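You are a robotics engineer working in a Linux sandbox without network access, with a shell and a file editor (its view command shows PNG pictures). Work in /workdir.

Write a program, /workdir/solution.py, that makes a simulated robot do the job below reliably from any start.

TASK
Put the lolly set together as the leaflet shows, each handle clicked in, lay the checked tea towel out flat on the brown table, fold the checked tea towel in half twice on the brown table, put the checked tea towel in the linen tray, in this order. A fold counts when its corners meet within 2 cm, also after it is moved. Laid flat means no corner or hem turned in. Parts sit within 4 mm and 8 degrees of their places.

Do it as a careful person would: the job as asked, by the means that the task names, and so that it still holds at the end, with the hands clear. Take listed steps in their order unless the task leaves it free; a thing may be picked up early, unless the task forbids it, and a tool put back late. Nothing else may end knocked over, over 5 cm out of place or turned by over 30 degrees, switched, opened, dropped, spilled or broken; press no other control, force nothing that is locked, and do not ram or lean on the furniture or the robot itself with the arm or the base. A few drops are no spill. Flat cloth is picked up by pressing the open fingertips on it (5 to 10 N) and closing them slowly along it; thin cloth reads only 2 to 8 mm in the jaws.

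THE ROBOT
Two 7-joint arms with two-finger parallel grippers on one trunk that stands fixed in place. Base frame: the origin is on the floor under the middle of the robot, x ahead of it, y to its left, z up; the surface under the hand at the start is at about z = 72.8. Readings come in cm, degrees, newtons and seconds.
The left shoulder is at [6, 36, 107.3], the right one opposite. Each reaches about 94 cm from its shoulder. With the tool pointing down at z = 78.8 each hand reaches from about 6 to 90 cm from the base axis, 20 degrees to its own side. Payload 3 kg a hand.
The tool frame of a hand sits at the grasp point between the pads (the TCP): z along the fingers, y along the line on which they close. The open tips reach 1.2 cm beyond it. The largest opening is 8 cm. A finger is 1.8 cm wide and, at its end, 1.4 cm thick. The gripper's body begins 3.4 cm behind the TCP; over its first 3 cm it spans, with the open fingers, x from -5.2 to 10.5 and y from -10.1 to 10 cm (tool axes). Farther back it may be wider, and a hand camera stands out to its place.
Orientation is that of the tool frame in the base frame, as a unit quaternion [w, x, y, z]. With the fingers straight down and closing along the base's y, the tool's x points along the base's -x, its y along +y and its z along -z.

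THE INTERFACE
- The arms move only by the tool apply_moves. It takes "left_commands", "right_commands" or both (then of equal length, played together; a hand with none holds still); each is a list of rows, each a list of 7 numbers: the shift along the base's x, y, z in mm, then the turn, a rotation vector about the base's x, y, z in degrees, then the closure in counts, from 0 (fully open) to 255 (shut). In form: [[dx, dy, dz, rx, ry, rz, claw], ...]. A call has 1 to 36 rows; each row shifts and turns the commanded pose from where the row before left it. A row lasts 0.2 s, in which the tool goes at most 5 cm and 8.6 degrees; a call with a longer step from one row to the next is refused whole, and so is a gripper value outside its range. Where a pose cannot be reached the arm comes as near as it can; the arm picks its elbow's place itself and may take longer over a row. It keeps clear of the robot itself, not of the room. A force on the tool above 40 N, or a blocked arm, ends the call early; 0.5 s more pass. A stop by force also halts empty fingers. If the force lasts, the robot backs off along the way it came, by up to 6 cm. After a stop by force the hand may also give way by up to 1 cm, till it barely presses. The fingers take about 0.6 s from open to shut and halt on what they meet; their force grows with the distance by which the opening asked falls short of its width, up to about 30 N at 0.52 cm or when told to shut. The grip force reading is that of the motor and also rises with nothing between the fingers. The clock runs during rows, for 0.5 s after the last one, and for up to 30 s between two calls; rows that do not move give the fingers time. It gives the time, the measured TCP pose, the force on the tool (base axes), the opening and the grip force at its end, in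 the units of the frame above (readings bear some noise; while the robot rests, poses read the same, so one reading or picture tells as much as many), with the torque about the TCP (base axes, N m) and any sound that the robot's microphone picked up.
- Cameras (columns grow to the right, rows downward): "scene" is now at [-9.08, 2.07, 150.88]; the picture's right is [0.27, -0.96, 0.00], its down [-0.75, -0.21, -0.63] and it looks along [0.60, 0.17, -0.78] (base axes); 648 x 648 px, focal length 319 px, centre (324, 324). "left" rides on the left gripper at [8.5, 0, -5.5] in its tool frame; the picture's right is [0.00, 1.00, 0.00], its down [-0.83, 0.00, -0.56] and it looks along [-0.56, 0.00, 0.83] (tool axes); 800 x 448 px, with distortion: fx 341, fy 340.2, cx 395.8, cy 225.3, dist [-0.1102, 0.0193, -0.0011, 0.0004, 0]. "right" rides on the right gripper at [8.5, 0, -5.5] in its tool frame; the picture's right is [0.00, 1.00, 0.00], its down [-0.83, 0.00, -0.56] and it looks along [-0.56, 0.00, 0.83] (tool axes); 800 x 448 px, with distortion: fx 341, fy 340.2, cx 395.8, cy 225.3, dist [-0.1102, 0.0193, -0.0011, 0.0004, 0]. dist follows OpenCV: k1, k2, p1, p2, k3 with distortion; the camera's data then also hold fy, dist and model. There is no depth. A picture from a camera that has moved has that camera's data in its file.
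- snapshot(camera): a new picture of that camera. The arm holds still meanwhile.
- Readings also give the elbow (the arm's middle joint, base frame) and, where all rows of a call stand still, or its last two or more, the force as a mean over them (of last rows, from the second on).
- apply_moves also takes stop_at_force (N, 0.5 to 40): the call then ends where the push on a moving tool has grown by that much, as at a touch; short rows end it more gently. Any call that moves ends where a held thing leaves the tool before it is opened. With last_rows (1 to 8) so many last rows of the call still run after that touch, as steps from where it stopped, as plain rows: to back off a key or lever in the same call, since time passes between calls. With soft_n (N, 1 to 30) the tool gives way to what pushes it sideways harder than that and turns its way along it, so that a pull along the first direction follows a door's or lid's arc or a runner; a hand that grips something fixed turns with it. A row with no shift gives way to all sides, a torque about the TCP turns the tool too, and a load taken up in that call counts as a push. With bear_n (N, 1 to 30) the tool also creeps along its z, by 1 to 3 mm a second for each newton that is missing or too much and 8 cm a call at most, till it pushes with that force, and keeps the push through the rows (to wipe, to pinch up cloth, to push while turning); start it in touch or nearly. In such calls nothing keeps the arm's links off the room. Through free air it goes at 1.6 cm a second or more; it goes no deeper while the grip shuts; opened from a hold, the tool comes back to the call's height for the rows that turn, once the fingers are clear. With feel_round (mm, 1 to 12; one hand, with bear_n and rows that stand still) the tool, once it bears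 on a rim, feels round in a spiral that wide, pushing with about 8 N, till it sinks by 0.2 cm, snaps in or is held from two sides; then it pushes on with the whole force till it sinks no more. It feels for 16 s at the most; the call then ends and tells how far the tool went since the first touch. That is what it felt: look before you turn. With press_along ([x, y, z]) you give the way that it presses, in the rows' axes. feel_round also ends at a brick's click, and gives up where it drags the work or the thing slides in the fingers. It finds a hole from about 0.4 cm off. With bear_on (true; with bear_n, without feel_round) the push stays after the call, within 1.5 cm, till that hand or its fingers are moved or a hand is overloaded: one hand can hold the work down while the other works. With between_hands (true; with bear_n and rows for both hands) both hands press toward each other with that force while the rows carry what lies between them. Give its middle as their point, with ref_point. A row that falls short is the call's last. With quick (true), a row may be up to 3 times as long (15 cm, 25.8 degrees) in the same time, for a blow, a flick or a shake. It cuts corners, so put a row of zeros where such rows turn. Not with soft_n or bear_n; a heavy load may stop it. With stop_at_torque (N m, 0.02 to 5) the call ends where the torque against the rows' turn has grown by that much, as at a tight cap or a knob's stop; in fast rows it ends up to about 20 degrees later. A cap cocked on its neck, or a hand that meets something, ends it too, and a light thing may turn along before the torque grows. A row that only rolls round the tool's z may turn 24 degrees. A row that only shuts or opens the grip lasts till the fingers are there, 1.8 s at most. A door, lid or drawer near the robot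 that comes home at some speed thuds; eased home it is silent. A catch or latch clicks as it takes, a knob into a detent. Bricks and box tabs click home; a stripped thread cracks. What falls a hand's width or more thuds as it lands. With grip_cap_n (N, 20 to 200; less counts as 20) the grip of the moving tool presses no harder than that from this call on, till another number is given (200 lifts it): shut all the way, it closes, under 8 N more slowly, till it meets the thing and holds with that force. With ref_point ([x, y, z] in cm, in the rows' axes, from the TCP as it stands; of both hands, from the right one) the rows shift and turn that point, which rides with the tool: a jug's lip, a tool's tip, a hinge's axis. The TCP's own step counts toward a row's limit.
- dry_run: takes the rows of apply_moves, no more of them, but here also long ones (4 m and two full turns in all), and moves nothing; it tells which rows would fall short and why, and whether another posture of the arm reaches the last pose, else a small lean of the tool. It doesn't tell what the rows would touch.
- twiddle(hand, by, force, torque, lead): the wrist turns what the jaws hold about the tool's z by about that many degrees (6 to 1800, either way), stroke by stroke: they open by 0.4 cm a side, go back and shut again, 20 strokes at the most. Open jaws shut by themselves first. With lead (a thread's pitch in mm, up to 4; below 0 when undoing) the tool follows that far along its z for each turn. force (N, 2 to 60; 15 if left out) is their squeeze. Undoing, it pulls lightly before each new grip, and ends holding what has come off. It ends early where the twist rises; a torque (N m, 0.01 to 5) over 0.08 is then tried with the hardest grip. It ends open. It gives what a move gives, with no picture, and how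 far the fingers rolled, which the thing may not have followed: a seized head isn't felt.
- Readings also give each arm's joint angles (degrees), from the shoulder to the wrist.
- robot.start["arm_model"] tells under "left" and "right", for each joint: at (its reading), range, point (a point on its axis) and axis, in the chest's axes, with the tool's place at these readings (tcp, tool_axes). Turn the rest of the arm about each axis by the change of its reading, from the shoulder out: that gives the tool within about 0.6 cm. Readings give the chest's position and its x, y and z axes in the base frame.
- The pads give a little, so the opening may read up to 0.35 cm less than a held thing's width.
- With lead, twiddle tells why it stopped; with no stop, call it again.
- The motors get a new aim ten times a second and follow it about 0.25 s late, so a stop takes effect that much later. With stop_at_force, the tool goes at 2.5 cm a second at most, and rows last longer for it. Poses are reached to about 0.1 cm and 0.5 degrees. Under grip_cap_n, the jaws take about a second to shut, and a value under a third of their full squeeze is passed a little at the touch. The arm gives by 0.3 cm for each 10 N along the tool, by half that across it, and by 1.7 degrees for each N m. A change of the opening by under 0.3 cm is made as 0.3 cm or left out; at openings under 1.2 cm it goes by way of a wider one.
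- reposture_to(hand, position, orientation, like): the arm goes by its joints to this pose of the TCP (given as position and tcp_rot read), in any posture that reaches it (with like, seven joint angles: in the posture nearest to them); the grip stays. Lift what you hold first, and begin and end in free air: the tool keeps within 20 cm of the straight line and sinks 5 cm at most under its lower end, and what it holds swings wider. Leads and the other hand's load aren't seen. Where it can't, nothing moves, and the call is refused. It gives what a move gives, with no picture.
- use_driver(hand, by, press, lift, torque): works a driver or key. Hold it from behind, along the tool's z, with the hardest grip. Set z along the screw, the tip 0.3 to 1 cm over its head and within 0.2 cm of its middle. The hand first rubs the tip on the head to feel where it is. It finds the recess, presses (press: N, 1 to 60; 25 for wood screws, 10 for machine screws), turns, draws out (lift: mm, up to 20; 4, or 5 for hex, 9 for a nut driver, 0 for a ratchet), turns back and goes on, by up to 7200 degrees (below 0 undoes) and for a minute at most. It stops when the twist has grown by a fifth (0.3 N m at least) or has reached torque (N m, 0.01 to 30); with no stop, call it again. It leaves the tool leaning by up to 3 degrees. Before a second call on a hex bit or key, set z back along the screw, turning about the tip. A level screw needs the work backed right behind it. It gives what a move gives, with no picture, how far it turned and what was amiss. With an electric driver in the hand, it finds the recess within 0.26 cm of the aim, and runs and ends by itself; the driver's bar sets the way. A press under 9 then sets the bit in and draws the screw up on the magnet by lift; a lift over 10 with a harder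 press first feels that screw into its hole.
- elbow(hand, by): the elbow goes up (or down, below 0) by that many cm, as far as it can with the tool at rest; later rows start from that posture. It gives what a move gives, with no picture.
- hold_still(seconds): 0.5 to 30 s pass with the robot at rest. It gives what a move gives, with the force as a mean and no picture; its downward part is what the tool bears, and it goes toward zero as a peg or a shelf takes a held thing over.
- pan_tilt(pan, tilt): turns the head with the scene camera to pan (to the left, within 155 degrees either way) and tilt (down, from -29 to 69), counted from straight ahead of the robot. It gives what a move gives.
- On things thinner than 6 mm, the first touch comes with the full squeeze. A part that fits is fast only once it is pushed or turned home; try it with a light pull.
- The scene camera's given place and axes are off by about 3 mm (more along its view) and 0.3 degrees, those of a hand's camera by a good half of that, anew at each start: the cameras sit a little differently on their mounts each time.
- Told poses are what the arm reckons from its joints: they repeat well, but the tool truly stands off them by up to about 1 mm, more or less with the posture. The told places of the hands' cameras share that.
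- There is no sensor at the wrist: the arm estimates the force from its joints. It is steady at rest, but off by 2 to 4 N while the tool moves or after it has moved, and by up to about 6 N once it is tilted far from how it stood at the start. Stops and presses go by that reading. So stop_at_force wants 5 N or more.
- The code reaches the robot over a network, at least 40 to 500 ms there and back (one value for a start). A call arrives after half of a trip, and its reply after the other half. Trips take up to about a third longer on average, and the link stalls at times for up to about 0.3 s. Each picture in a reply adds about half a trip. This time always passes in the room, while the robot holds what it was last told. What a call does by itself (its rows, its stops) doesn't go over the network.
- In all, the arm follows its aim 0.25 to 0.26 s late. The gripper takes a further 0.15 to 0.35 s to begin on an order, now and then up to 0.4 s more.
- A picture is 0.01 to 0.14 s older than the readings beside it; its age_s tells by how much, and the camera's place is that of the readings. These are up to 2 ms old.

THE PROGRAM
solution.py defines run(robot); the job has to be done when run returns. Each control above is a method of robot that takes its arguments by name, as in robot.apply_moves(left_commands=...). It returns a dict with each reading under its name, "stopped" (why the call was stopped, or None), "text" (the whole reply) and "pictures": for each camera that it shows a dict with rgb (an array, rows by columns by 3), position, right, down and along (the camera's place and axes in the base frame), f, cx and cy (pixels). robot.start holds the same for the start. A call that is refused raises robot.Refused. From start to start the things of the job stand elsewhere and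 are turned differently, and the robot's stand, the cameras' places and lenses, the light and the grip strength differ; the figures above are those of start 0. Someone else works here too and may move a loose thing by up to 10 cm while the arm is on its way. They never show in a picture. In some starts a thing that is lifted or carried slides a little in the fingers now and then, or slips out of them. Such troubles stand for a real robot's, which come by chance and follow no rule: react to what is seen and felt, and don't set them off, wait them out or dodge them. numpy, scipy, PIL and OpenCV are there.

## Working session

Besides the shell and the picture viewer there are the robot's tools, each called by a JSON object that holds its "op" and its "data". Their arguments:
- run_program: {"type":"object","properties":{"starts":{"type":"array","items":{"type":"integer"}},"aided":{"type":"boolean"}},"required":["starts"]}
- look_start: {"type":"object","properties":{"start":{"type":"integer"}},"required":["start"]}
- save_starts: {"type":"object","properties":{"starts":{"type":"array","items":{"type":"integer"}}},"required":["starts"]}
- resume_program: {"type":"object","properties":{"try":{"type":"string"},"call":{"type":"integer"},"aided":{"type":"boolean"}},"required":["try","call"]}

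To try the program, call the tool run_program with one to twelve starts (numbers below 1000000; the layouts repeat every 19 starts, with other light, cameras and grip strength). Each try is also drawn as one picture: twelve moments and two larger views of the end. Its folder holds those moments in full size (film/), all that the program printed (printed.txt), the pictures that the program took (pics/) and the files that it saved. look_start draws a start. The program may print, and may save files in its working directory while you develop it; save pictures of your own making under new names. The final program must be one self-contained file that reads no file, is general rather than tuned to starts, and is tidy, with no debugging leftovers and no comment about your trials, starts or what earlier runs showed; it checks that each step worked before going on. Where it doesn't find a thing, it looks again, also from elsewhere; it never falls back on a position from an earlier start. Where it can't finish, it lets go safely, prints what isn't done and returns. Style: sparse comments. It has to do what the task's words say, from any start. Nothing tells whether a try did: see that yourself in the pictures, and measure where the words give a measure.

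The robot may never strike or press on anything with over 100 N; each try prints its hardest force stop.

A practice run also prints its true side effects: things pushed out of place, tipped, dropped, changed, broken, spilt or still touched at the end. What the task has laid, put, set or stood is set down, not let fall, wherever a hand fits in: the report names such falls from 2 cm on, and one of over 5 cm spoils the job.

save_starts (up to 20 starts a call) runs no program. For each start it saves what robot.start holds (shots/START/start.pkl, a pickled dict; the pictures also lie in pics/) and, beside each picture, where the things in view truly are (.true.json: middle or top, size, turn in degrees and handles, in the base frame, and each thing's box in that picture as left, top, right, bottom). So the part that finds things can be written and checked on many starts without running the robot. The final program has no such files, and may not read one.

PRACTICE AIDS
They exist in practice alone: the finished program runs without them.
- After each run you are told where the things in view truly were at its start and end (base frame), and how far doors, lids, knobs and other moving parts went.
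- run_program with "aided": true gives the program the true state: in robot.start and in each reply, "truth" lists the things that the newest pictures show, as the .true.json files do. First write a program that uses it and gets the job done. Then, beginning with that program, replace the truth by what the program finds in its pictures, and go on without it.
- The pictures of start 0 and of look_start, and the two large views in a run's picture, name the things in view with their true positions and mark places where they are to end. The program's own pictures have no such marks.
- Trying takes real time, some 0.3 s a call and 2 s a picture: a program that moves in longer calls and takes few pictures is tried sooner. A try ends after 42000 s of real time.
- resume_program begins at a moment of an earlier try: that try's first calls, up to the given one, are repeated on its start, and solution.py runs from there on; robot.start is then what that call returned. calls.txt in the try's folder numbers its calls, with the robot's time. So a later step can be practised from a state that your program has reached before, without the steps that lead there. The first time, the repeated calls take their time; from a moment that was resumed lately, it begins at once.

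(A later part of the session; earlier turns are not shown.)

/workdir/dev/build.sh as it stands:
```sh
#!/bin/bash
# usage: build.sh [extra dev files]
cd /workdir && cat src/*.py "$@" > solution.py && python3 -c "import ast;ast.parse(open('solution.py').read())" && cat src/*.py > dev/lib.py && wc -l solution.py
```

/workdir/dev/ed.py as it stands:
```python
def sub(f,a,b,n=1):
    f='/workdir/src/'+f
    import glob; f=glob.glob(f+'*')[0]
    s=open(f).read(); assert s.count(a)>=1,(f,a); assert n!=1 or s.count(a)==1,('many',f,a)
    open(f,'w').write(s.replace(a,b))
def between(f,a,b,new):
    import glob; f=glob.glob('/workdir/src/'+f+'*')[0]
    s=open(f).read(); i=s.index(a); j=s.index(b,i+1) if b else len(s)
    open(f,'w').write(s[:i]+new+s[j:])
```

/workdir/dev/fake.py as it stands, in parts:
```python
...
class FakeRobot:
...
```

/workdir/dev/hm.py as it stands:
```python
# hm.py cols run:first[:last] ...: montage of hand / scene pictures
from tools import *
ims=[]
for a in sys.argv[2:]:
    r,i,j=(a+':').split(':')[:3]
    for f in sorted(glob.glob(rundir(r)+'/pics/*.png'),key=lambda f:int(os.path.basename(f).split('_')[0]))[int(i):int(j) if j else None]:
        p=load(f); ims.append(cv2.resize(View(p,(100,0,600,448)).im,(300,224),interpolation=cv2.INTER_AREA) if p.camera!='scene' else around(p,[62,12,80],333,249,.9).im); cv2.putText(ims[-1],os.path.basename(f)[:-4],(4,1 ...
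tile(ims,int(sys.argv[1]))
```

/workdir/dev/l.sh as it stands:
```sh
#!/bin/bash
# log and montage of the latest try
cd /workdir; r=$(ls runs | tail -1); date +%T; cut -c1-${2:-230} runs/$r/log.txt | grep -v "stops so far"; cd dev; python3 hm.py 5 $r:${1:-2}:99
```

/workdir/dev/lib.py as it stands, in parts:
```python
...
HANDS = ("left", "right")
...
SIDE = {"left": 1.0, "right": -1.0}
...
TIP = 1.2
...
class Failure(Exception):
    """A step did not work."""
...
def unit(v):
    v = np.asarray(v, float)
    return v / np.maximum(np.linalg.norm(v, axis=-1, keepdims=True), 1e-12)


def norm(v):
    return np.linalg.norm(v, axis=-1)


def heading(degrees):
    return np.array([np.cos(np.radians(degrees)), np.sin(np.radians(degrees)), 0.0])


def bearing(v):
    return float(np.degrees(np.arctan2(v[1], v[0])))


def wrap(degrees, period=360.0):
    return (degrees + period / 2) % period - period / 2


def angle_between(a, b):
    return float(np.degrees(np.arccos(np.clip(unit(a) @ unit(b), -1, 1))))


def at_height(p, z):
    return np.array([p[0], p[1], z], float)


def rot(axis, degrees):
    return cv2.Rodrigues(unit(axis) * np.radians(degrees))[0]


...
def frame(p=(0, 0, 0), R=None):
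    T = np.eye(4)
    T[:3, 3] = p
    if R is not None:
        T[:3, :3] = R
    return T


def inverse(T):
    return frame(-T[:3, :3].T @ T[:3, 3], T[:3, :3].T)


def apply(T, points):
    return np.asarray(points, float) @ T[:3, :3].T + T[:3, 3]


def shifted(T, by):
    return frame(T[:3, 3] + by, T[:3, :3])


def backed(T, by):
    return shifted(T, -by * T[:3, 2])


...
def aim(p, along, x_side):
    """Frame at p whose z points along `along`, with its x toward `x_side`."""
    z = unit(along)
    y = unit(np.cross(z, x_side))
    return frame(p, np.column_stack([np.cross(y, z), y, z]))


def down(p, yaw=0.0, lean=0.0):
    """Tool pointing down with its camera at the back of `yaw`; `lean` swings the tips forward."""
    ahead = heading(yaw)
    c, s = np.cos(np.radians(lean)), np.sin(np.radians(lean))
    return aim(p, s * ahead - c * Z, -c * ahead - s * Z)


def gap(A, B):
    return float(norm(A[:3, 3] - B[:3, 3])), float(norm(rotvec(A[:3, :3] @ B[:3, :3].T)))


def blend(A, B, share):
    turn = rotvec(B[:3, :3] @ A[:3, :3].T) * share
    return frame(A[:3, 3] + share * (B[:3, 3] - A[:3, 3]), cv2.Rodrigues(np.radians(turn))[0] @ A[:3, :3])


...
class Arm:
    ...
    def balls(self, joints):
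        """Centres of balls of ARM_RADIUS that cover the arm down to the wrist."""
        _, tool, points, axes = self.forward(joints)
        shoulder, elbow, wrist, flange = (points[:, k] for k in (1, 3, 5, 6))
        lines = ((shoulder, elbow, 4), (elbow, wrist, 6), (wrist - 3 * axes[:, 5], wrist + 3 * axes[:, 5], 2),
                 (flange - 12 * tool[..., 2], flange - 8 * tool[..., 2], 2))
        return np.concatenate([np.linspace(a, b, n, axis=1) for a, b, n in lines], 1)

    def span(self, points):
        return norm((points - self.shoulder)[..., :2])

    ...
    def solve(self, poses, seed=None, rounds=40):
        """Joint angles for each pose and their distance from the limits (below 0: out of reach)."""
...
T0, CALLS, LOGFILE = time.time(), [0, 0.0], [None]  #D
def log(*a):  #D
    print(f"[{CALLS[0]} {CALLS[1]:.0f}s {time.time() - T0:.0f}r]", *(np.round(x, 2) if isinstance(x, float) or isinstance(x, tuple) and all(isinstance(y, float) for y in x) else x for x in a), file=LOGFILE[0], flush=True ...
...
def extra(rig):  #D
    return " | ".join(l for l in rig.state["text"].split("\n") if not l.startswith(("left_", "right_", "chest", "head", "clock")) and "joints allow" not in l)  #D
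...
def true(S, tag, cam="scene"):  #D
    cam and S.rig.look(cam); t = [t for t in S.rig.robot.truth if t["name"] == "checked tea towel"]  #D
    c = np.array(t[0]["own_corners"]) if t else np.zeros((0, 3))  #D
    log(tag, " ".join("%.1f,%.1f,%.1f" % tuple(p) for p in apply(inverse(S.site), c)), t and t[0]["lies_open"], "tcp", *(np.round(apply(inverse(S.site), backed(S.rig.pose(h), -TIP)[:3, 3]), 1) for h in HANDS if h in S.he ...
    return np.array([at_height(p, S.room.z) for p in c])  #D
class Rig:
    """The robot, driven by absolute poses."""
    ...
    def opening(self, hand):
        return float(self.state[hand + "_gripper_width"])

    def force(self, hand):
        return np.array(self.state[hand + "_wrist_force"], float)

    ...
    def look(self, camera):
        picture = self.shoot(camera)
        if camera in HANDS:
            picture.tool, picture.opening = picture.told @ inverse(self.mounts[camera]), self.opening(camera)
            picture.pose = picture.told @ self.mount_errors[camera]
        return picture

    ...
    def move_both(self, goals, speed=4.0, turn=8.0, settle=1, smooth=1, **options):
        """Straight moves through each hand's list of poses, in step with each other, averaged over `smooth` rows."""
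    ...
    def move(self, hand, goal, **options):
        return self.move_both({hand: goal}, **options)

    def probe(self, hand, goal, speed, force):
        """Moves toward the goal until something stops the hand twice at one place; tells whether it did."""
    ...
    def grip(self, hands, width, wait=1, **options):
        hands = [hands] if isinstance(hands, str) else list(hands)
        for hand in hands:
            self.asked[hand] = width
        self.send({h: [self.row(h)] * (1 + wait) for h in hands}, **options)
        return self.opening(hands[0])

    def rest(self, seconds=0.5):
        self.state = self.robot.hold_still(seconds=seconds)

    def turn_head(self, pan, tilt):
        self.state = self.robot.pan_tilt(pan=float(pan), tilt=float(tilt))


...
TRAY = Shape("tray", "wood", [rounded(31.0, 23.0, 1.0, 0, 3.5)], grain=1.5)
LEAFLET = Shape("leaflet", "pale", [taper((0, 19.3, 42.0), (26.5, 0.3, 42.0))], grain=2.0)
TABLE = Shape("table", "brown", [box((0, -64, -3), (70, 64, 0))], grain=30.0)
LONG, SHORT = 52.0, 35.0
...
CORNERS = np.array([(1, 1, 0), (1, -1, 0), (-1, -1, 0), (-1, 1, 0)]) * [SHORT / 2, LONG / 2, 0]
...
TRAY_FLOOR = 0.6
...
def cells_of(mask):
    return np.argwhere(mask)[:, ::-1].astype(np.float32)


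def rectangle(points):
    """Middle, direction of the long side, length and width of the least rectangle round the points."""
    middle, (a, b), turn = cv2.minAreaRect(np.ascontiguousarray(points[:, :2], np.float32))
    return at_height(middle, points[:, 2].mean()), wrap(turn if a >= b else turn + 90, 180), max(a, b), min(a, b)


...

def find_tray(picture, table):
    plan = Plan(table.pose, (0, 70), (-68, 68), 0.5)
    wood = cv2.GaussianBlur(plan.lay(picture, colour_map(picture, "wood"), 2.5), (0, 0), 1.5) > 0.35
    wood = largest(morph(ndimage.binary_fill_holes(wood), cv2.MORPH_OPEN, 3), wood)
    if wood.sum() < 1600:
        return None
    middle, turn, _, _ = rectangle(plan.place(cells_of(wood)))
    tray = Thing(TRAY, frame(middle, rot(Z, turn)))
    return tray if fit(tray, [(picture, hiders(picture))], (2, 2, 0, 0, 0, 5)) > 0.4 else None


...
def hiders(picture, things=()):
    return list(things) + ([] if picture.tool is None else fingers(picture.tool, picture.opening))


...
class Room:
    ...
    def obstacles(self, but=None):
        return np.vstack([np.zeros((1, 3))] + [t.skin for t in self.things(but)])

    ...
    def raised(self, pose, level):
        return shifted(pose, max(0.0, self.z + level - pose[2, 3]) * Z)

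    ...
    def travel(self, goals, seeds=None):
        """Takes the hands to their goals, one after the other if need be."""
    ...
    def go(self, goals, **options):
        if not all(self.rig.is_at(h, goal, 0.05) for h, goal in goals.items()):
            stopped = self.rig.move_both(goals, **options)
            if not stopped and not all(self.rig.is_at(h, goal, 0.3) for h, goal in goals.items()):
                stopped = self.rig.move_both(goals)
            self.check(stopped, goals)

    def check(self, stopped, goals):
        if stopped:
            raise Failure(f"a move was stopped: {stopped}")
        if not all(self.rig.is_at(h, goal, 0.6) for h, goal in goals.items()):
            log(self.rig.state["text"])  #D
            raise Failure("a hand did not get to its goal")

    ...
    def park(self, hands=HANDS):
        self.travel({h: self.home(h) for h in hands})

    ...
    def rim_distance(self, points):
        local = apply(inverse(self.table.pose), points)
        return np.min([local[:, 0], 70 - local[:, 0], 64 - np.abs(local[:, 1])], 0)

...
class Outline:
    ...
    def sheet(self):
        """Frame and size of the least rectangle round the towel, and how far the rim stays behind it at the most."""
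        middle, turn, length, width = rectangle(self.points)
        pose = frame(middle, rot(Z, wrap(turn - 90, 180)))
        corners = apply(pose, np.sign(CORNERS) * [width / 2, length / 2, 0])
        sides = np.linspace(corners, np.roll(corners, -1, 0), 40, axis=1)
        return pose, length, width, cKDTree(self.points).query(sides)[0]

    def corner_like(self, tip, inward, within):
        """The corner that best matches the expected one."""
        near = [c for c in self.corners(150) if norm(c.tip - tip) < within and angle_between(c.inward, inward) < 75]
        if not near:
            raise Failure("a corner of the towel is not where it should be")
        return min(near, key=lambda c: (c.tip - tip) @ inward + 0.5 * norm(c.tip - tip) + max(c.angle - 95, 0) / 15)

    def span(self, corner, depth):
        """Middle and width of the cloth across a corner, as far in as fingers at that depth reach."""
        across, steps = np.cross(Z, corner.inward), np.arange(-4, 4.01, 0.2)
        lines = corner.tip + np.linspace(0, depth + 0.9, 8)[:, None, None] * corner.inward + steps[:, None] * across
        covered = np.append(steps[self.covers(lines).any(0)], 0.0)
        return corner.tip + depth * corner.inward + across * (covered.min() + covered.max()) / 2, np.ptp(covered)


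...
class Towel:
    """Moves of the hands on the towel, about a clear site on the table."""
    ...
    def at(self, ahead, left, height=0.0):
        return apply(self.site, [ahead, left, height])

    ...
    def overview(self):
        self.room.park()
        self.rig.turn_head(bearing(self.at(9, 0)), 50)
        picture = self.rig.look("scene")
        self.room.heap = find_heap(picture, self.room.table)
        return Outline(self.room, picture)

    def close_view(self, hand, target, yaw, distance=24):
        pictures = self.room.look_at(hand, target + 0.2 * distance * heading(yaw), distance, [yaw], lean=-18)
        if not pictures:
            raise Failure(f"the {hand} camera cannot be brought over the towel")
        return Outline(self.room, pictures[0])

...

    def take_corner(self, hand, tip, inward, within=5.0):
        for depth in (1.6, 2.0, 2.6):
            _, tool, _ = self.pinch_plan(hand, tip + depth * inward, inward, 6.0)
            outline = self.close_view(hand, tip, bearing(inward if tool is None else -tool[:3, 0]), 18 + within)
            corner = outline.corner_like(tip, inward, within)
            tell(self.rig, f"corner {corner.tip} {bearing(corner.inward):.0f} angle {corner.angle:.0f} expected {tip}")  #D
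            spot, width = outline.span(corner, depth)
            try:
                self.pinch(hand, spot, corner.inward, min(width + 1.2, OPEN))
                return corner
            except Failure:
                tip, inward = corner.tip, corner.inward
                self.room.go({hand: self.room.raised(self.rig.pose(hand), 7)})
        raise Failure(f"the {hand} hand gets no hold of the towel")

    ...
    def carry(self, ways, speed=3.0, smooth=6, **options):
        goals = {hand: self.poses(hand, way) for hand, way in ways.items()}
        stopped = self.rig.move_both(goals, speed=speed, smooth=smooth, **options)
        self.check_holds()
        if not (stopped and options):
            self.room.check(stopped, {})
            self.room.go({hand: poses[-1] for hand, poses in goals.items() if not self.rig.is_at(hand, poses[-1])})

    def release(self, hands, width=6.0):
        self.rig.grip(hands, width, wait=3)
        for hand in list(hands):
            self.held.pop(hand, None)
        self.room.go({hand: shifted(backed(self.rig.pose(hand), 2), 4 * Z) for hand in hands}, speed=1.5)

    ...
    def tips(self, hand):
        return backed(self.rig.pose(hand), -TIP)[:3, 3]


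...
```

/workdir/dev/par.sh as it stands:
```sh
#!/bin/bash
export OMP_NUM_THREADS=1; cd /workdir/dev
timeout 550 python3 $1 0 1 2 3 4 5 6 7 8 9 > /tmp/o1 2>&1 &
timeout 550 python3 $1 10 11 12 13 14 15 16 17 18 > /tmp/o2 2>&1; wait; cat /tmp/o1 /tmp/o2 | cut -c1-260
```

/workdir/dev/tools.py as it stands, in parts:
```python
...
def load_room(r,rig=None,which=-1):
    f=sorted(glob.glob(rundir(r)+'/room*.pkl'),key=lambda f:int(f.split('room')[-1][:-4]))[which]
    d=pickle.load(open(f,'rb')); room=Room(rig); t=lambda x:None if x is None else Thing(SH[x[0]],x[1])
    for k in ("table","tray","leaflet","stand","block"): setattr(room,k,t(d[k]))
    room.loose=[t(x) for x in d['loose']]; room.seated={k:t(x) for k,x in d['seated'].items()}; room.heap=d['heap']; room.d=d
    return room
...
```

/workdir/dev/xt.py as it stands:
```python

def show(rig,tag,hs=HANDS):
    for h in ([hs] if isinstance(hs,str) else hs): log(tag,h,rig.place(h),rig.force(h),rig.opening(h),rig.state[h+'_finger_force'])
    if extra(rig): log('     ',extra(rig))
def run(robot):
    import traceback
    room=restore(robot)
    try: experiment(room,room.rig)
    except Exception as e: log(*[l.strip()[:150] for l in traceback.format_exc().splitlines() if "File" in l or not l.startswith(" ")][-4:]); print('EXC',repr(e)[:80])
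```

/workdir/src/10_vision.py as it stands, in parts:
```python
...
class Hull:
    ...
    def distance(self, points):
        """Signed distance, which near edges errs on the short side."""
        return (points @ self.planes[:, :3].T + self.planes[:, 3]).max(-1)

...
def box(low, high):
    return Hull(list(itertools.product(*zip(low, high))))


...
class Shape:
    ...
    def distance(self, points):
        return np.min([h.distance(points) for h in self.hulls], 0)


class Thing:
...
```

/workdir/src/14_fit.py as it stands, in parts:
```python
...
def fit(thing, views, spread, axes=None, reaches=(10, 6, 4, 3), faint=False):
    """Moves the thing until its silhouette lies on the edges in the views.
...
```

View /workdir/dev/a.png

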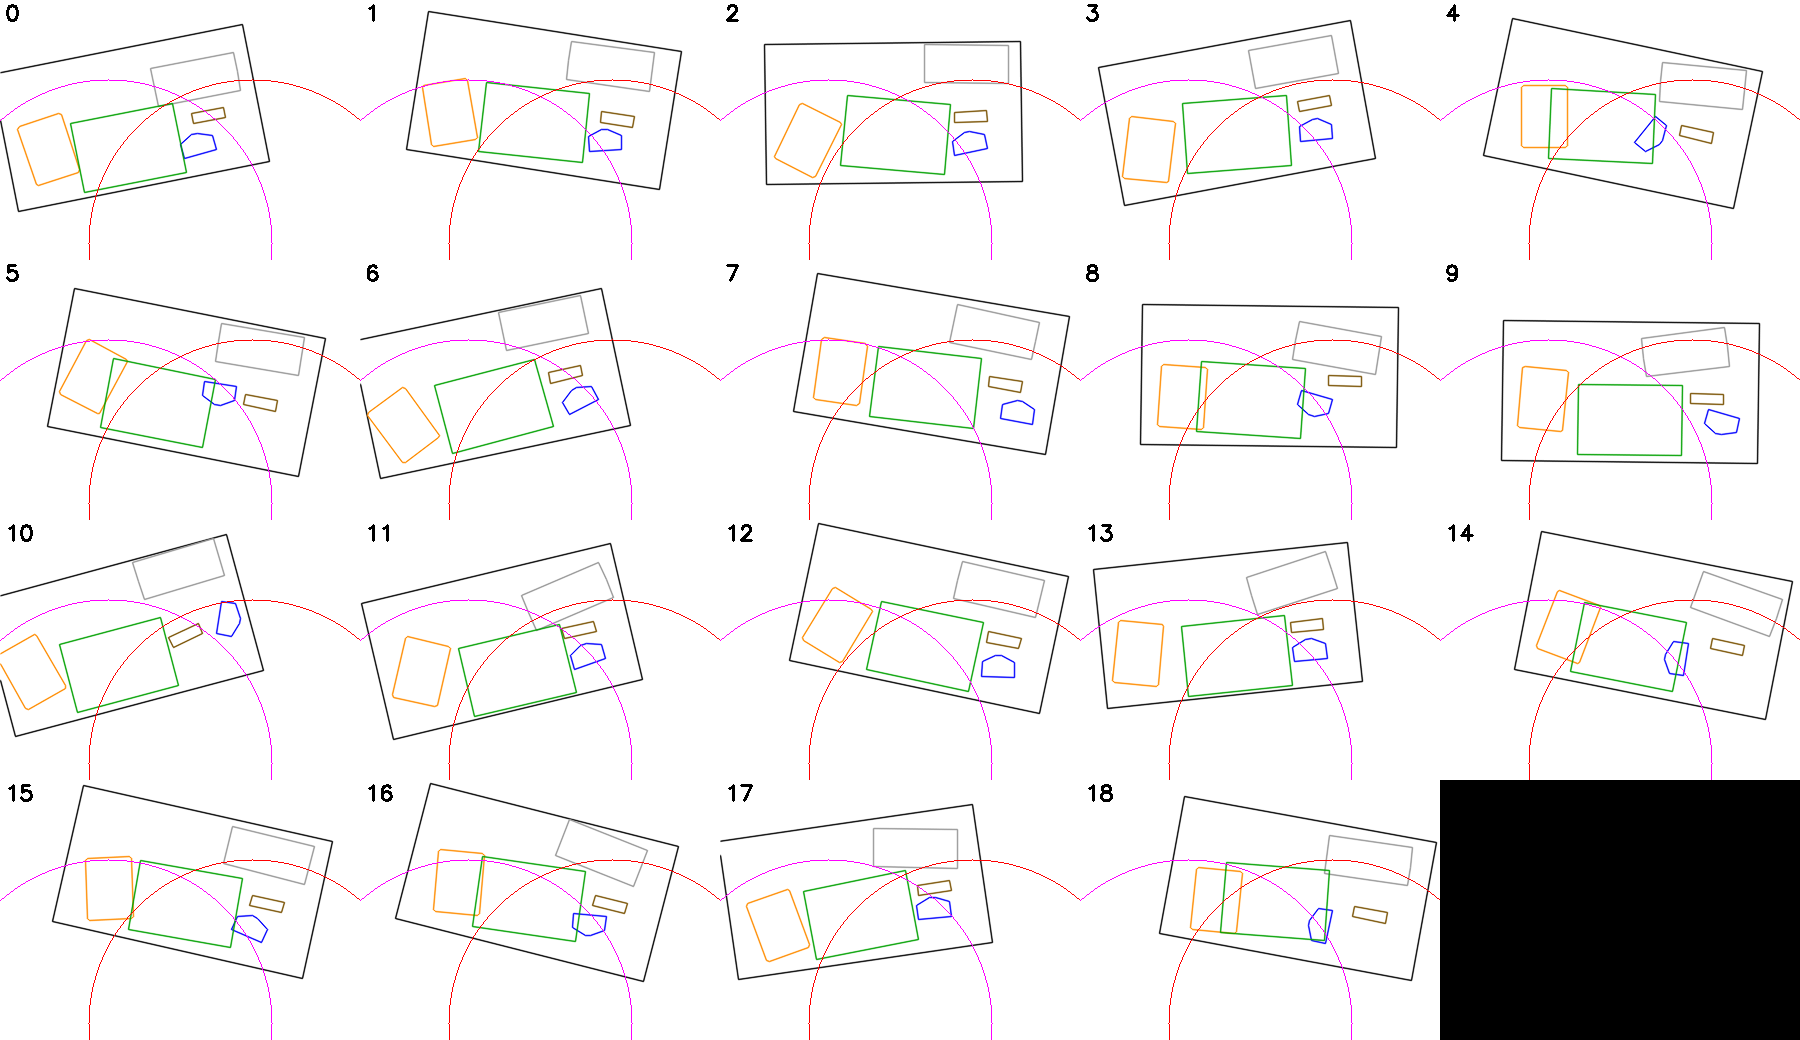

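```bash
cd /workdir && sed -n 104,169p src/10_vision.py && sed -n 36,62p src/14_fit.py && cat > src/36_stow.py <<'E'


class Stowing(Towel):
    """Draws the tray to where both hands reach it, lays the folded towel in and slides the tray back."""

    TURNS, ROLL_ROOM = (0,), 20

    def stow(self, packet):
        home = self.locate_tray()
        self.slide_tray(self.berth(packet))
        self.lay_in(packet)
        self.slide_tray(home)

    def locate_tray(self):
        room, rig = self.room, self.rig
        room.park()
        for turn in (0, -15, 15):
            rig.turn_head(turn + (40 if room.tray is None else bearing(room.tray.pose[:3, 3])), 50)
            picture = rig.look("scene")
            tray = find_tray(picture, room.table, room.tray)
            if tray:
                room.tray = Thing(TRAY_WALLS, tray.pose)
                log("tray", tray.pose[:3, 3], bearing(tray.pose[:3, 0]), [(t.get("middle") or t.get("top"), t.get("turn")) for t in rig.robot.truth if "tray" in t["name"]])  #D
                return tray.pose
        raise Failure("the tray is not to be seen")

    def berth(self, packet):
        """The tray's pose beside the towel in which both hands reach into it best."""
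        room, arms, now = self.room, self.rig.arms, self.room.tray.pose
        points = np.vstack([room.obstacles(room.tray), apply(packet, np.linspace(CORNERS, np.roll(CORNERS, 1, 0), 9).reshape(-1, 3) / 2)])
        points, best = points[points[:, 2] < room.z + 2], (np.inf, now)
        for ahead, left, turn in itertools.product(range(13, 32, 2), range(0, 56, 2), range(-10, 61, 10)):
            place = self.site @ frame((self.edge + ahead, left, 0), rot(Z, turn))
            pose = min((place @ frame(R=rot(Z, quarter)) for quarter in (90, -90)), key=lambda p: -p[:3, 0] @ now[:3, 0])
            spans = [arms[h].span(apply(place, [[-6, 11 * SIDE[h], 0], [9, 11 * SIDE[h], 0]])) - [72, 82] for h in HANDS]
            lacks = np.maximum([*np.ravel(spans) / 2, 1.5 - room.rim_distance(apply(pose, TRAY.corners)).min(),
                                5 - TRAY.hulls[0].distance(apply(inverse(pose), points)).min()], 0)
            cost = lacks @ lacks + 0.03 * (angle_between(pose[:3, 0], now[:3, 0]) + norm(pose[:3, 3] - now[:3, 3])) + (turn / 30) ** 2
            best = min(best, (cost, pose), key=lambda b: b[0])
        log("berth", best[0], best[1][:2, 3], bearing(best[1][:3, 0]), gap(best[1], now))  #D
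        return best[1]

    def slide_tray(self, goal):
        room, rig, arm = self.room, self.rig, self.rig.arms["left"]
        for _ in range(4):
            now = room.tray.pose
            goal = min((goal @ frame(R=rot(Z, half)) for half in (0, 180)), key=lambda p: gap(p, now)[1])
            if gap(now, goal)[0] < 2 and gap(now, goal)[1] < 6:
                return
            way, options = [blend(now, goal, share) for share in np.linspace(0, 1, 9)], []
            for (turn, reach), along, flip, lean in itertools.product(((0, 15.2), (90, 11.2), (180, 15.2), (270, 11.2)), (0, 5, -5), (90, -90), (0, 15, -15)):
                hold = down(rot(Z, turn) @ [reach, along, 2.5], turn + flip, lean)
                joints, slack = arm.solve([pose @ hold for pose in way])
                if slack.min() > 4 and np.abs(np.diff(joints, axis=0)).max() < 45:
                    options.append((reach / 4 + abs(along) / 5 + abs(lean) / 15 + max(25 - slack.min(), 0) / 5, hold, joints[0]))
            if not options:
                raise Failure("the tray is out of reach")
            _, hold, joints = min(options, key=lambda option: option[0])
            rig.asked["left"] = 3.2
            room.travel({"left": shifted(now @ hold, 5 * Z)}, {"left": joints})
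            if not rig.probe("left", now @ hold, 0.5, 8) and rig.grip("left", 0.0, wait=2, grip_cap_n=200) > 0.15:
                log("wall", hold[:3, 3], rig.opening("left"), rig.state["left_finger_force"])  #D
                rig.move("left", [pose @ hold for pose in way[1:]], speed=1.2, turn=3.5, smooth=3)
                log("slid", rig.force("left"), rig.opening("left"), rig.state["stopped"]); rig.look("scene")  #D
                room.tray.pose = rig.pose("left") @ inverse(hold)
            rig.grip("left", 3.2, wait=2)
            room.go({"left": room.raised(rig.pose("left"), 8)}, speed=2.0)
            self.locate_tray()
        raise Failure("the tray does not go where it should")

    def lay_in(self, packet):
        room = self.room
        for hand in HANDS:
            self.take_corner(hand, apply(packet, [-SHORT / 4, SIDE[hand] * LONG / 4, 0]), packet[:3, :3] @ unit([1, -SIDE[hand], 0]), depths=(2.8, 3.2, 3.4))
        true(self, "taken")  #D
        tray = max((room.tray.pose @ frame(R=rot(Z, quarter)) for quarter in (90, -90)), key=lambda p: p[:3, 0] @ self.way(1, 0.5))
        half, drop = norm(self.tips("left") - self.tips("right")) / 2, SHORT / 2 - 1.5

        def abreast(*stops):
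            return {h: [(apply(place, [ahead, SIDE[h] * half, height]), place[:3, :3] @ [1, -SIDE[h], 0]) for place, ahead, height in stops] for h in HANDS}

        self.carry(abreast((packet, -2, 10), (packet, 6, drop), (packet, 7, drop + 8), (blend(packet, tray, 0.5), 8, drop + 8), (tray, 8, drop + 8)), speed=2.0)
        self.rig.rest(1.0)
        true(self, "over"); self.rig.look("right")  #D
        self.carry(abreast((tray, 8, drop + 1), (tray, 5, drop - 3.5), (tray, -4, 4), (tray, -6.5, TRAY_FLOOR + 0.9)), speed=1.2, smooth=3)
        true(self, "in")  #D
        self.release(HANDS, 5.0)
        room.park()
        true(self, "released")  #D
E
cat > dev/e.py <<'E'
from ed import *
sub('12','LEAFLET = Shape(','''TRAY_WALLS = Shape("tray", "wood", [box((s * 14.9, -11.5, 0), (s * 15.5, 11.5, 3.5)) for s in (-1, 1)]
                   + [box((-15.5, s * 10.9, 0), (15.5, s * 11.5, 3.5)) for s in (-1, 1)], grain=1.0)
LEAFLET = Shape(''')
sub('16','def find_tray(picture, table):','def find_tray(picture, table, expected=None):')
sub('16','''    if wood.sum() < 1600:
        return None
    middle, turn, _, _ = rectangle(plan.place(cells_of(wood)))
    tray = Thing(TRAY, frame(middle, rot(Z, turn)))
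    return tray if fit(tray, [(picture, hiders(picture))], (2, 2, 0, 0, 0, 5)) > 0.4 else None
''','''    trays = [Thing(TRAY, expected.pose)] if expected else []
    if wood.sum() > 1600:
        middle, turn, _, _ = rectangle(plan.place(cells_of(wood)))
        trays.append(Thing(TRAY, frame(middle, rot(Z, turn))))
    shares = [fit(tray, [(picture, hiders(picture))], (2, 2, 0, 0, 0, 5)) for tray in trays]
    log("tray shares", np.array(shares))  #D
    return trays[np.argmax(shares)] if max(shares, default=0) > 0.4 else None
''')
sub('32','''inward, within=5.0):
        for depth in (1.6, 2.0, 2.6):''','''inward, within=5.0, depths=(1.6, 2.0, 2.6)):
        for depth in depths:''')
E
cd dev && python3 e.py && cat > x9.py <<'E'
def experiment(room,rig):
    S=Stowing(room); o=S.overview(); true(S,'start',None)
    m,turn,l,w=rectangle(o.points); log(m,turn,l,w)
    S.stow(frame(at_height(m,room.z),rot(Z,wrap(turn-90,180))))
E
./build.sh /tmp/ctx.py dev/xt.py dev/x9.py
```

```text
class Shape:
    def __init__(self, name, colour, hulls, rests=(), grain=0.6):
        self.name, self.colour, self.hulls = name, colour, hulls
        self.corners = np.vstack([h.corners for h in hulls])
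        self.middle = (self.corners.min(0) + self.corners.max(0)) / 2
        self.radius = norm(self.corners - self.middle).max()
        self.rests = [self.resting(R) for R in rests or [np.eye(3)]]
        skin = []
        for hull in hulls:
            for a, b, c in hull.corners[ConvexHull(hull.corners).simplices]:
                n = int(1.5 * max(norm(b - a), norm(c - a), norm(c - b)) / grain) + 1
                skin += [a + (i * (b - a) + j * (c - a)) / n for i in range(n + 1) for j in range(n + 1 - i)]
        skin = np.vstack([self.corners, skin])
        skin = skin[self.distance(skin) > -0.01]
        self.skin = skin[np.unique(np.round(skin / grain), axis=0, return_index=True)[1]]

    def resting(self, R):
        return frame(-at_height(R @ self.middle, (self.corners @ R.T)[:, 2].min()), R)

    def distance(self, points):
        return np.min([h.distance(points) for h in self.hulls], 0)


class Thing:
    def __init__(self, shape, pose, leaning=False):
        self.shape, self.pose, self.leaning = shape, pose, leaning

    @property
    def middle(self):
        return apply(self.pose, self.shape.middle)

    @property
    def skin(self):
        return apply(self.pose, self.shape.skin)

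    @property
    def lowest(self):
        return float(apply(self.pose, self.shape.corners)[:, 2].min())

    def distance(self, points):
        return self.shape.distance(apply(inverse(self.pose), points))

    def entry(self, eye, points, grow):
        back = inverse(self.pose)
        return np.min([h.entry(apply(back, eye), apply(back, points), grow) for h in self.shape.hulls], 0)

    def outline(self, picture, spacing=4.0):
        eye = apply(inverse(self.pose), picture.eye)
        pixel = norm(eye - self.shape.middle) / picture.focal[0]
        found = [h.outline(eye, spacing * pixel) for h in self.shape.hulls]
        points, outward = (np.vstack(part) for part in zip(*found))
        free = np.all([np.isinf(h.entry(eye, points + k * pixel * outward, 0.0))
                       for h in self.shape.hulls for k in (0.5, 2.5)], 0)
        return points[free], outward[free]

    def draw(self, picture, canvas, value=1):
        for hull in self.shape.hulls:
            a, b = apply(self.pose, hull.corners)[hull.edges.T]
            points = np.linspace(a, b, 5).reshape(-1, 3)
            points = points[picture.depth(points) > 1.0]
            if len(points) > 2:
                rim = cv2.convexHull(np.round(16 * picture.project(points)).astype(np.int32))
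                cv2.fillConvexPoly(canvas, rim, value, shift=4)
        return canvas


def fit(thing, views, spread, axes=None, reaches=(10, 6, 4, 3), faint=False):
    """Moves the thing until its silhouette lies on the edges in the views.

    A view is a picture with the things that may hide this one. `spread` is the expected error of
    the pose, as shifts and turns in the frame `axes`; a zero holds that freedom fixed. Returns the
    share of the silhouette that lies on an edge.
    """
    axes = frame(thing.middle) if axes is None else axes
    first = inverse(axes) @ thing.pose
    basis = np.diag(np.asarray(spread, float))[np.nonzero(spread)]
    state, errors, total = np.zeros(len(basis)), np.zeros(0), 0

    def residuals(v, matches):
        pose = axes @ twist(v @ basis) @ first
        return np.concatenate([((picture.project(apply(pose, local)) - pixels) * normals).sum(1)
                               for (picture, _), (local, pixels, normals, _) in zip(views, matches)])

    for reach in reaches:
        matches = [match_outline(thing, picture, reach, others, faint) for picture, others in views]
        total = sum(m[3] for m in matches)
        if sum(len(m[0]) for m in matches) < 8:
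            return 0.0
        state, errors = robust_solve(lambda v: residuals(v, matches), state, reach / 4, 60)
        thing.pose = axes @ twist(state @ basis) @ first
    return float(ramp(np.abs(errors), 3.0, 1.0).sum() / total)


2325 solution.py
```

{"op": "resume_program", "data": {"try": "045_start13", "call": 529, "aided": true}}

```text
start 13: the program ran to its end; ended at 1256 s after 56 calls; force stops 0; side effects: none; picture: runs/051_start13/film.png
truly, at the start (base frame, cm): lolly stand middle [63.2, -24.7, 75.1], turned -84.0 degrees; filling funnel middle [46.2, -9.8, 75.7], turned -95.0 degrees; lolly mould middle [55.9, -9.8, 76.6], turned -90.0 degrees; lolly mould middle [51.9, -18.6, 76.6], turned -96.0 degrees; lolly mould middle [50.9, -37.4, 76.6], turned -78.0 degrees; lolly handle middle [54.1, 0.1, 74.6], turned 65.0 degrees; lolly handle middle [62.6, -42.0, 74.6], turned 114.0 degrees; lolly handle middle [68.7, -7.9, 74.6], turned 146.0 degrees; checked tea towel middle [65.1, 17.1, 75.1], its own corners [[56.9, 12.7, 73.1], [64.3, 4.2, 74.3], [75.3, 28.1, 73.1], [60.7, 28.8, 73.2]], 25% lying open; brown table top [74.2, 15.3, 73.0], turned -84.0 degrees; tray top [60.6, 60.0, 73.6], turned -95.0 degrees; drying block middle [75.0, -23.3, 74.5], turned -84.0 degrees; lolly set leaflet middle [95.6, -16.6, 86.2], turned -72.0 degrees
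truly, at the end (base frame, cm): lolly stand middle [62.9, -34.7, 75.1], turned -84.0 degrees; filling funnel middle [66.6, -34.2, 77.3], turned -95.0 degrees; lolly mould middle [62.0, -40.4, 77.4], turned -84.0 degrees; lolly mould middle [60.6, -29.2, 77.4], turned -84.0 degrees; lolly mould middle [61.3, -34.8, 77.4], turned -84.0 degrees; lolly handle middle [60.6, -29.2, 80.3], turned 96.0 degrees; lolly handle middle [62.0, -40.4, 80.3], turned 96.0 degrees; lolly handle middle [61.3, -34.8, 80.3], turned 96.0 degrees; checked tea towel middle [60.6, 61.7, 74.4], its own corners [[46.2, 54.8, 74.8], [47.8, 52.9, 73.7], [49.1, 55.2, 73.7], [48.4, 63.3, 74.6]], 26% lying open; brown table top [74.2, 15.3, 73.0], turned -84.0 degrees; tray top [60.5, 60.5, 73.6], turned -99.0 degrees
```

```bash
cd /workdir && dev/l.sh
```

```text
06:01:47
[6 1123s 6r] start -13.9,7.7,0.7 -14.4,9.3,-0.0 -12.6,8.4,-0.0 -12.1,7.8,0.7 0.27 tcp
[6 1123s 6r] [56.94  9.44 73.14] -76.56 26.29 20.34
[8 1125s 8r] tray shares [0.99 0.99]
[8 1125s 8r] tray [60.2  60.56 73.14] -5.04 [([60.6, 60.0, 73.6], None)]
[8 1125s 8r] berth 18.31 [50.24 40.98] -84.0 [21.97 78.96]
[11 1136s 14r] wall [ 0.  11.2  2.5] 0.6 26.0
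[12 1143s 21r] slid [1.3 0.  0.8] 0.6 None
[18 1151s 27r] tray shares [0.94 0.93]
[18 1151s 27r] tray [50.09 41.32 73.05] -83.89 [([50.2, 40.7, 73.6], None)]
[20 1155s 29r] corner [44.56 19.48 73.14] -33 angle 95 expected [45.4  20.05 73.14] | true 45.2,18.0,73.8 44.5,19.6,73.1 46.4,18.9,73.1 47.0,18.3,73.8 0.27
[26 1177s 69r] pinch left [46.95 18.02 73.14] 8.0 touch -0.13 lean 0 0.39 6.0
[28 1181s 80r] corner [49.83 -3.76 73.14] 51 angle 106 expected [51.45 -5.24 73.14] | true 45.9,17.6,76.4 45.5,19.1,74.9 46.9,18.1,73.7 47.7,18.4,76.7 0.25
[34 1198s 125r] pinch right [51.59 -1.59 73.14] 8.0 touch 0.17 lean 0 0.44 26.2
[35 1198s 126r] taken -13.3,7.0,3.2 -13.5,8.5,1.8 -12.2,7.4,0.7 -11.3,7.9,3.6 0.22 tcp [-12.1   7.4   0.6] [ -9.7 -12.2   0.8]
[39 1209s 158r] over 0.6,40.4,27.0 0.2,41.3,24.5 1.2,40.2,24.2 4.2,41.2,21.2 0.14 tcp [ 1.3 40.2 24. ] [ 1.4 20.4 24.3]
[42 1216s 183r] in -14.2,40.7,3.9 -14.2,41.4,1.9 -13.2,40.3,1.6 -6.7,41.4,1.7 0.23 tcp [-13.1  40.2   1.4] [-13.1  20.5   1.6]
[46 1227s 200r] released -14.5,42.2,3.0 -15.9,40.9,1.0 -13.6,39.8,0.6 -6.4,41.8,1.6 0.25 tcp
[49 1240s 228r] wall [ 0.  11.2  2.5] 0.7 25.6
[50 1248s 260r] slid [ 2.6 -0.5  2.2] 0.73 None
[56 1256s 273r] tray shares [0.89]
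[56 1256s 273r] tray [60.22 61.19 73.07] -9.09 [([60.5, 60.5, 73.6], None)]
```

View /workdir/dev/a.png

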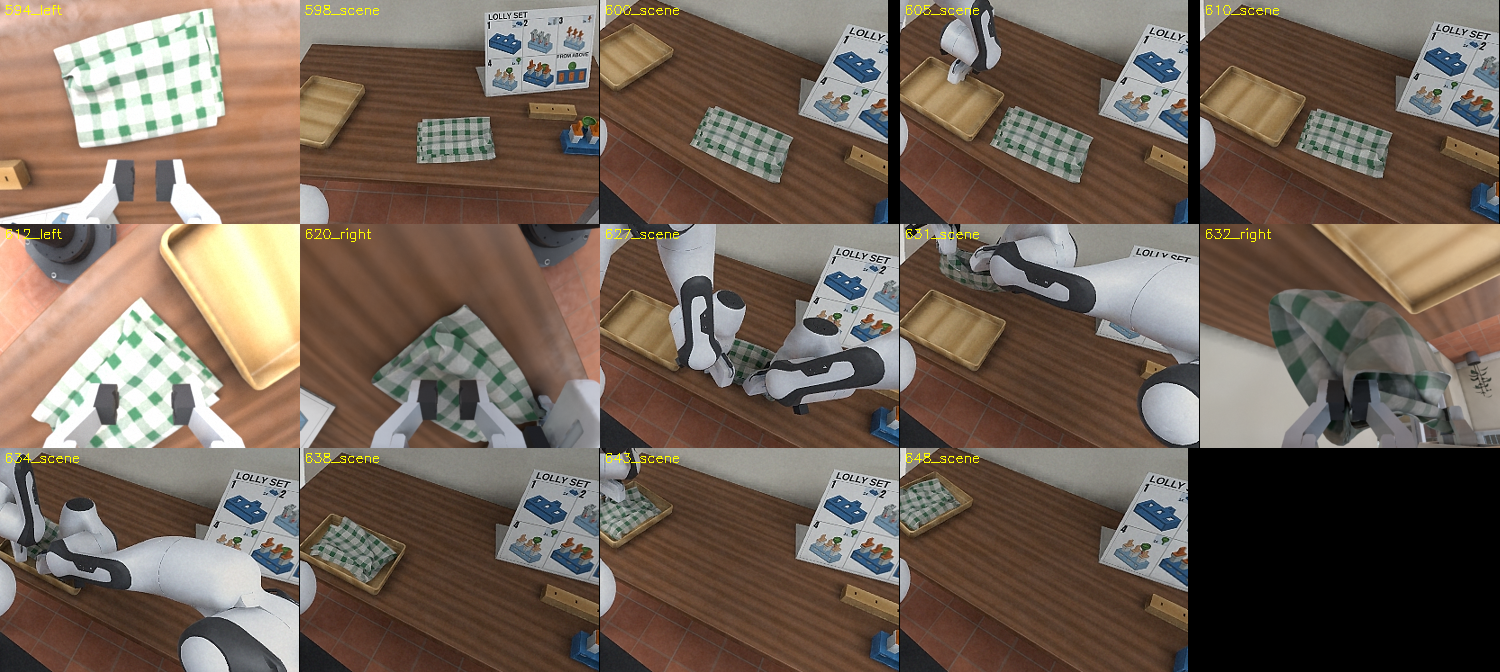

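```bash
cd /workdir/dev && cat > m17.py <<'E'
from fake import *
lib.LOGFILE[0]=open('/dev/null','w')
def tool(S,h,ahead,left,height,pitch,half,phi,depth=1.6):
    hem=S.site@frame((ahead,left,height),rot(Y,pitch))
    return hem@aim((depth,SIDE[h]*half,0),heading(-SIDE[h]*phi),heading(-SIDE[h]*(phi+90)))
for st in map(int,sys.argv[1:]):
    rig=Rig(FakeRobot(st)); room=load_room(f'01[45]_start{st}',rig); room.loose=[]; room.stand=None
    S=Towel(room); out=[]
    for half,left in ((24,0),(7,S.centre)):
      for h in HANDS:
        o=[]
        for phi,pitch in ((25,25),(45,10),(45,25),(45,40),(60,25)):
            T=tool(S,h,S.edge-3.5,left,1,pitch,half,phi); arm=rig.arms[h]
            q,s=arm.solve(tool(S,h,S.edge+8,left,17,90,half,phi)); m=s[0]
            for sh in np.linspace(0,1,6):
                q,s=arm.solve(tool(S,h,S.edge+8-11.5*sh,left,17-16*sh,90+(pitch-90)*sh,half,phi),q); m=min(m,s[0])
            r=room.table.distance(arm.balls(q)[0]).min()-7
            q2,s=arm.solve(backed(T,4),q); m=min(m,s[0])
            o.append(f'{m:3.0f}/{r:2.0f}')
        out.append(' '.join(o))
    print(f'{st:2d}',S.at(S.edge,0)[:2].round(),' | '.join(out))
E
./par.sh m17.py
```

```text
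 0 [35. 16.]  -2/ 7   5/ 4   5/ 6   6/ 5  13/ 3 | -26/ 7  16/ 5  17/ 7  17/ 5  24/ 3 | -67/ 6  -3/ 3  -3/ 3   0/ 5  10/ 3 | -49/ 7   2/ 4   4/ 7   3/ 5  23/ 3
 1 [43.  3.]  11/ 9  23/ 7  21/ 7  20/ 7  30/ 5 | -25/ 5  12/ 3   9/ 5   8/ 3  17/ 1 | -26/ 8  15/ 6  16/ 7  16/ 6  25/ 4 | -35/16 -13/ 2 -15/ 5 -15/ 4  14/ 2
 2 [36.  1.]   1/ 7   8/ 4   8/ 6   6/ 5  14/ 3 |  -5/ 7   9/ 4   8/ 6   7/ 5  15/ 3 | -65/ 6  -3/ 3  -7/ 5  -5/ 5  15/ 3 | -60/ 7   1/ 3  -2/ 5   0/ 5  15/ 3
 3 [37.  8.]   0/ 6   5/ 2   6/ 5   6/ 3  12/ 1 |  -9/ 9  17/ 7  14/ 7  13/ 7  22/ 5 | -23/13 -220/15 -230/13 -227/10 -221/13 | -37/ 8  11/ 6  12/ 7  11/ 6  21/ 5
 4 [36.  1.]   5/11  15/ 9  14/ 7  12/ 9  21/ 5 | -14/ 3   4/ 1   5/ 3   3/ 1  10/-1 | -39/ 9  11/ 7  11/ 6  11/ 7  18/ 5 | -23/12 -22/-0 -23/ 1 -19/ 3   9/ 1
 5 [32.  3.]   3/ 9  11/ 6  12/ 6  10/ 7  18/ 5 | -35/ 5 -11/ 0  -7/ 3  -4/ 3   2/ 1 | -39/ 8  11/ 5   8/ 6   7/ 6  15/ 4 | -123/ 6 -198/ 7 -227/ 6 -232/ 3 -246/ 6
 6 [32. 17.] -25/ 9  -5/ 6  -4/ 6  -1/ 7   7/ 5 | -23/ 6  17/ 4  16/ 5  17/ 3  23/ 1 | -80/ 6 -15/ 4  -5/ 2 -11/ 4   4/ 3 | -46/ 6   3/ 3   4/ 5   4/ 4  23/ 2
 7 [ 41. -10.] -11/ 9  20/ 7  18/ 7  19/ 7  26/ 5 |   3/ 8  12/ 3  12/ 5  11/ 3  19/ 1 | -36/ 8   9/ 6  10/ 7  11/ 6  26/ 5 | -60/ 6  -6/ 2  -7/ 5  -7/ 4  18/ 2
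 8 [35. -1.]   3/ 7  11/ 3  11/ 5   9/ 3  17/ 1 |  -6/ 9   5/ 6   6/ 5   4/ 7  11/ 4 | -50/ 6   7/ 2   5/ 5   6/ 4  17/ 2 | -31/12 -15/ 4 -17/ 2 -12/ 6  13/ 4
 9 [27. -4.] -24/ 7  -6/ 3  -2/ 4   1/ 5   4/ 3 | -20/ 7  -8/ 3  -6/ 4  -3/ 5   4/ 3 | -77/ 6 -18/ 3 -10/ 1 -14/ 3   9/ 3 | -89/ 5 -24/ 3 -16/ 1 -20/ 2   9/ 3
10 [35. 25.]   5/ 8  11/ 5  11/ 7  12/ 5  20/ 3 | -33/ 7   9/ 5   9/ 7  11/ 5  29/ 3 | -27/ 7   4/ 3   4/ 5   1/ 5   8/ 3 | -36/14  -4/ 4  -3/ 7   0/ 5  18/ 3
11 [34.  7.] -35/ 7 -18/ 3 -16/ 4 -12/ 5   1/ 3 |   4/ 8  17/ 5  14/ 7  14/ 5  23/ 3 | -186/ 9 -249/12 -244/ 9 -237/ 6   1/ 2 | -24/ 7  16/ 5  13/ 7  14/ 5  21/ 3
12 [ 43. -11.] -13/10  21/ 9  20/ 8  21/ 9  28/ 6 |   6/ 6  17/ 3  16/ 3  14/ 1  23/-1 | -36/10   8/ 8   8/ 7  10/ 8  28/ 6 | -54/ 6   1/ 2   2/ 5   1/ 4  20/ 2
13 [40. 10.]   3/ 8  12/ 4  12/ 6  10/ 5  19/ 3 | -14/ 7  19/ 5  16/ 7  17/ 5  24/ 3 | -63/ 6  -5/ 3  -6/ 5  -6/ 5  17/ 3 | -39/ 7   7/ 5   9/ 7   9/ 5  25/ 3
14 [ 40. -11.]   0/ 8  24/ 5  22/ 7  22/ 5  30/ 3 |   1/ 7   8/ 4   9/ 6   7/ 5  14/ 3 | -25/ 7  14/ 5  14/ 7  16/ 5  30/ 3 | -32/16 -11/ 3 -16/ 3 -12/ 5  14/ 3
15 [42. -3.]   7/11  22/ 9  19/ 7  19/ 9  28/ 6 |  -5/ 6  11/ 3  10/ 3   8/ 1  17/-1 | -24/ 9  16/ 8  17/ 7  18/ 7  26/ 6 | -33/16 -13/ 0 -18/ 4 -17/ 3  12/ 1
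16 [41.  5.]  11/12  22/11  21/ 9  20/10  29/ 6 | -29/ 2  13/ 1  10/ 0   9/ 1  17/-3 | -31/ 9  13/ 8  14/ 7  14/ 7  24/ 6 | -37/15  -9/ 0 -14/ 3 -13/ 1  14/-1
17 [37. 16.]   4/ 7  10/ 4  10/ 6  10/ 5  17/ 3 | -28/ 7  14/ 5  15/ 7  15/ 5  23/ 3 | -58/ 6   4/ 3   2/ 5   4/ 5  13/ 3 | -50/ 7   1/ 4   2/ 7   2/ 5  21/ 3
18 [ 39. -15.] -26/ 9  15/ 7  16/ 7  17/ 7  24/ 5 |   4/ 8  11/ 3  11/ 5  11/ 3  18/ 1 | -48/ 8   2/ 6   3/ 7   3/ 6  22/ 5 | -57/ 6   3/ 2   2/ 5   2/ 4  14/ 2
```

```bash
cd /workdir/dev && cat > xe.py <<'E'

class Edge(Towel):
    def rim(self, ahead, left, height=0.0, pitch=0.0):
        return self.table_front @ frame((ahead, left, height), rot(Y, pitch))

    @property
    def table_front(self):
        return self.room.table.pose

    def slide(self, presses, way):
        """Presses the fingertips on the towel and takes it along through a list of poses, the first being where it lies."""
        room, rig = self.room, self.rig
        room.travel({h: shifted(tool, 5 * Z) for h, tool in presses.items()})
        for hand, tool in presses.items():
            rig.move(hand, shifted(tool, 1.0 * Z), speed=0.5, settle=0, stop_at_force=7)
            rig.probe(hand, shifted(tool, -0.6 * Z), 0.16, 6)
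            log("press", hand, rig.place(hand) - tool[:3, 3], rig.force(hand))
        stopped = rig.move_both({h: [pose @ inverse(way[0]) @ rig.pose(h) for pose in way[1:]] for h in presses}, speed=1.0, turn=4.0, smooth=2, bear_n=4, press_along=[0, 0, -1])
        log("slid", stopped, *[rig.force(h) for h in presses], extra(rig))
        room.go({h: shifted(rig.pose(h), 8 * Z) for h in presses}, speed=2.0)

    def hold(self, hand, half, phi=65, depth=1.6):
        return aim((depth, SIDE[hand] * (half - 1.8), 0), heading(-SIDE[hand] * phi), heading(-SIDE[hand] * (phi + 90)))

    def hem_move(self, *hems, **options):
        stopped = self.rig.move_both({h: [hem @ self.holds[h] for hem in hems] for h in HANDS}, **options)
        self.room.check(stopped, {h: hems[-1] @ self.holds[h] for h in HANDS})
E
cat > x10.py <<'E'
def experiment(room,rig):
    S=Edge(room); o=S.overview(); S.site=room.table.pose; true(S,'start',None)
    m,turn,l,w=rectangle(o.points); sheet=frame(at_height(m,room.z),rot(Z,wrap(turn-90,180)))
    tips={}
    for h in HANDS:
        tip,inward=apply(sheet,[-SHORT/2,SIDE[h]*LONG/2,0]),sheet[:3,:3]@unit([1,-SIDE[h],0])
        tips[h]=S.close_view(h,tip,bearing(inward)).corner_like(tip,inward,5).tip
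        log(apply(inverse(S.site),tips[h]))
    hem=frame((tips['left']+tips['right'])/2,rot(Z,bearing(tips['left']-tips['right'])-90)); half=norm(tips['left']-tips['right'])/2
    left=apply(inverse(S.site),hem[:3,3])[1]; log(half,left)
    for h in HANDS: rig.asked[h]=2.0
    S.slide({h:hem@down((7,SIDE[h]*18,TIP),0) for h in HANDS},[hem,S.rim(-3.5,left)])
    true(S,'slid')
    S.holds={h:S.hold(h,half) for h in HANDS}
    for h in HANDS: rig.asked[h]=7.0
    room.travel({h:backed(S.rim(-3.5,left,13,20)@S.holds[h],5) for h in HANDS})
    room.go({h:backed(S.rim(-3.5,left,0.8,10)@S.holds[h],5) for h in HANDS},speed=1.5)
    true(S,'before','left'); rig.look('right')
    room.go({h:S.rim(-3.5,left,0.8,10)@S.holds[h] for h in HANDS},speed=1.0)
    true(S,'in','left'); rig.look('right')
    for w in (4,2,0): rig.grip(HANDS,w)
    show(rig,'shut'); S.held={h:0 for h in HANDS}; true(S,'shut','left'); rig.look('right'); rig.look('scene')
    S.hem_move(S.rim(-1,left,12,50),S.rim(0,left,SHORT+2,90),speed=2.0,smooth=4)
    show(rig,'up'); true(S,'up'); rig.look('left')
E
./build.sh /tmp/ctx.py dev/xt.py dev/xe.py dev/x10.py
```

```text
2372 solution.py
```

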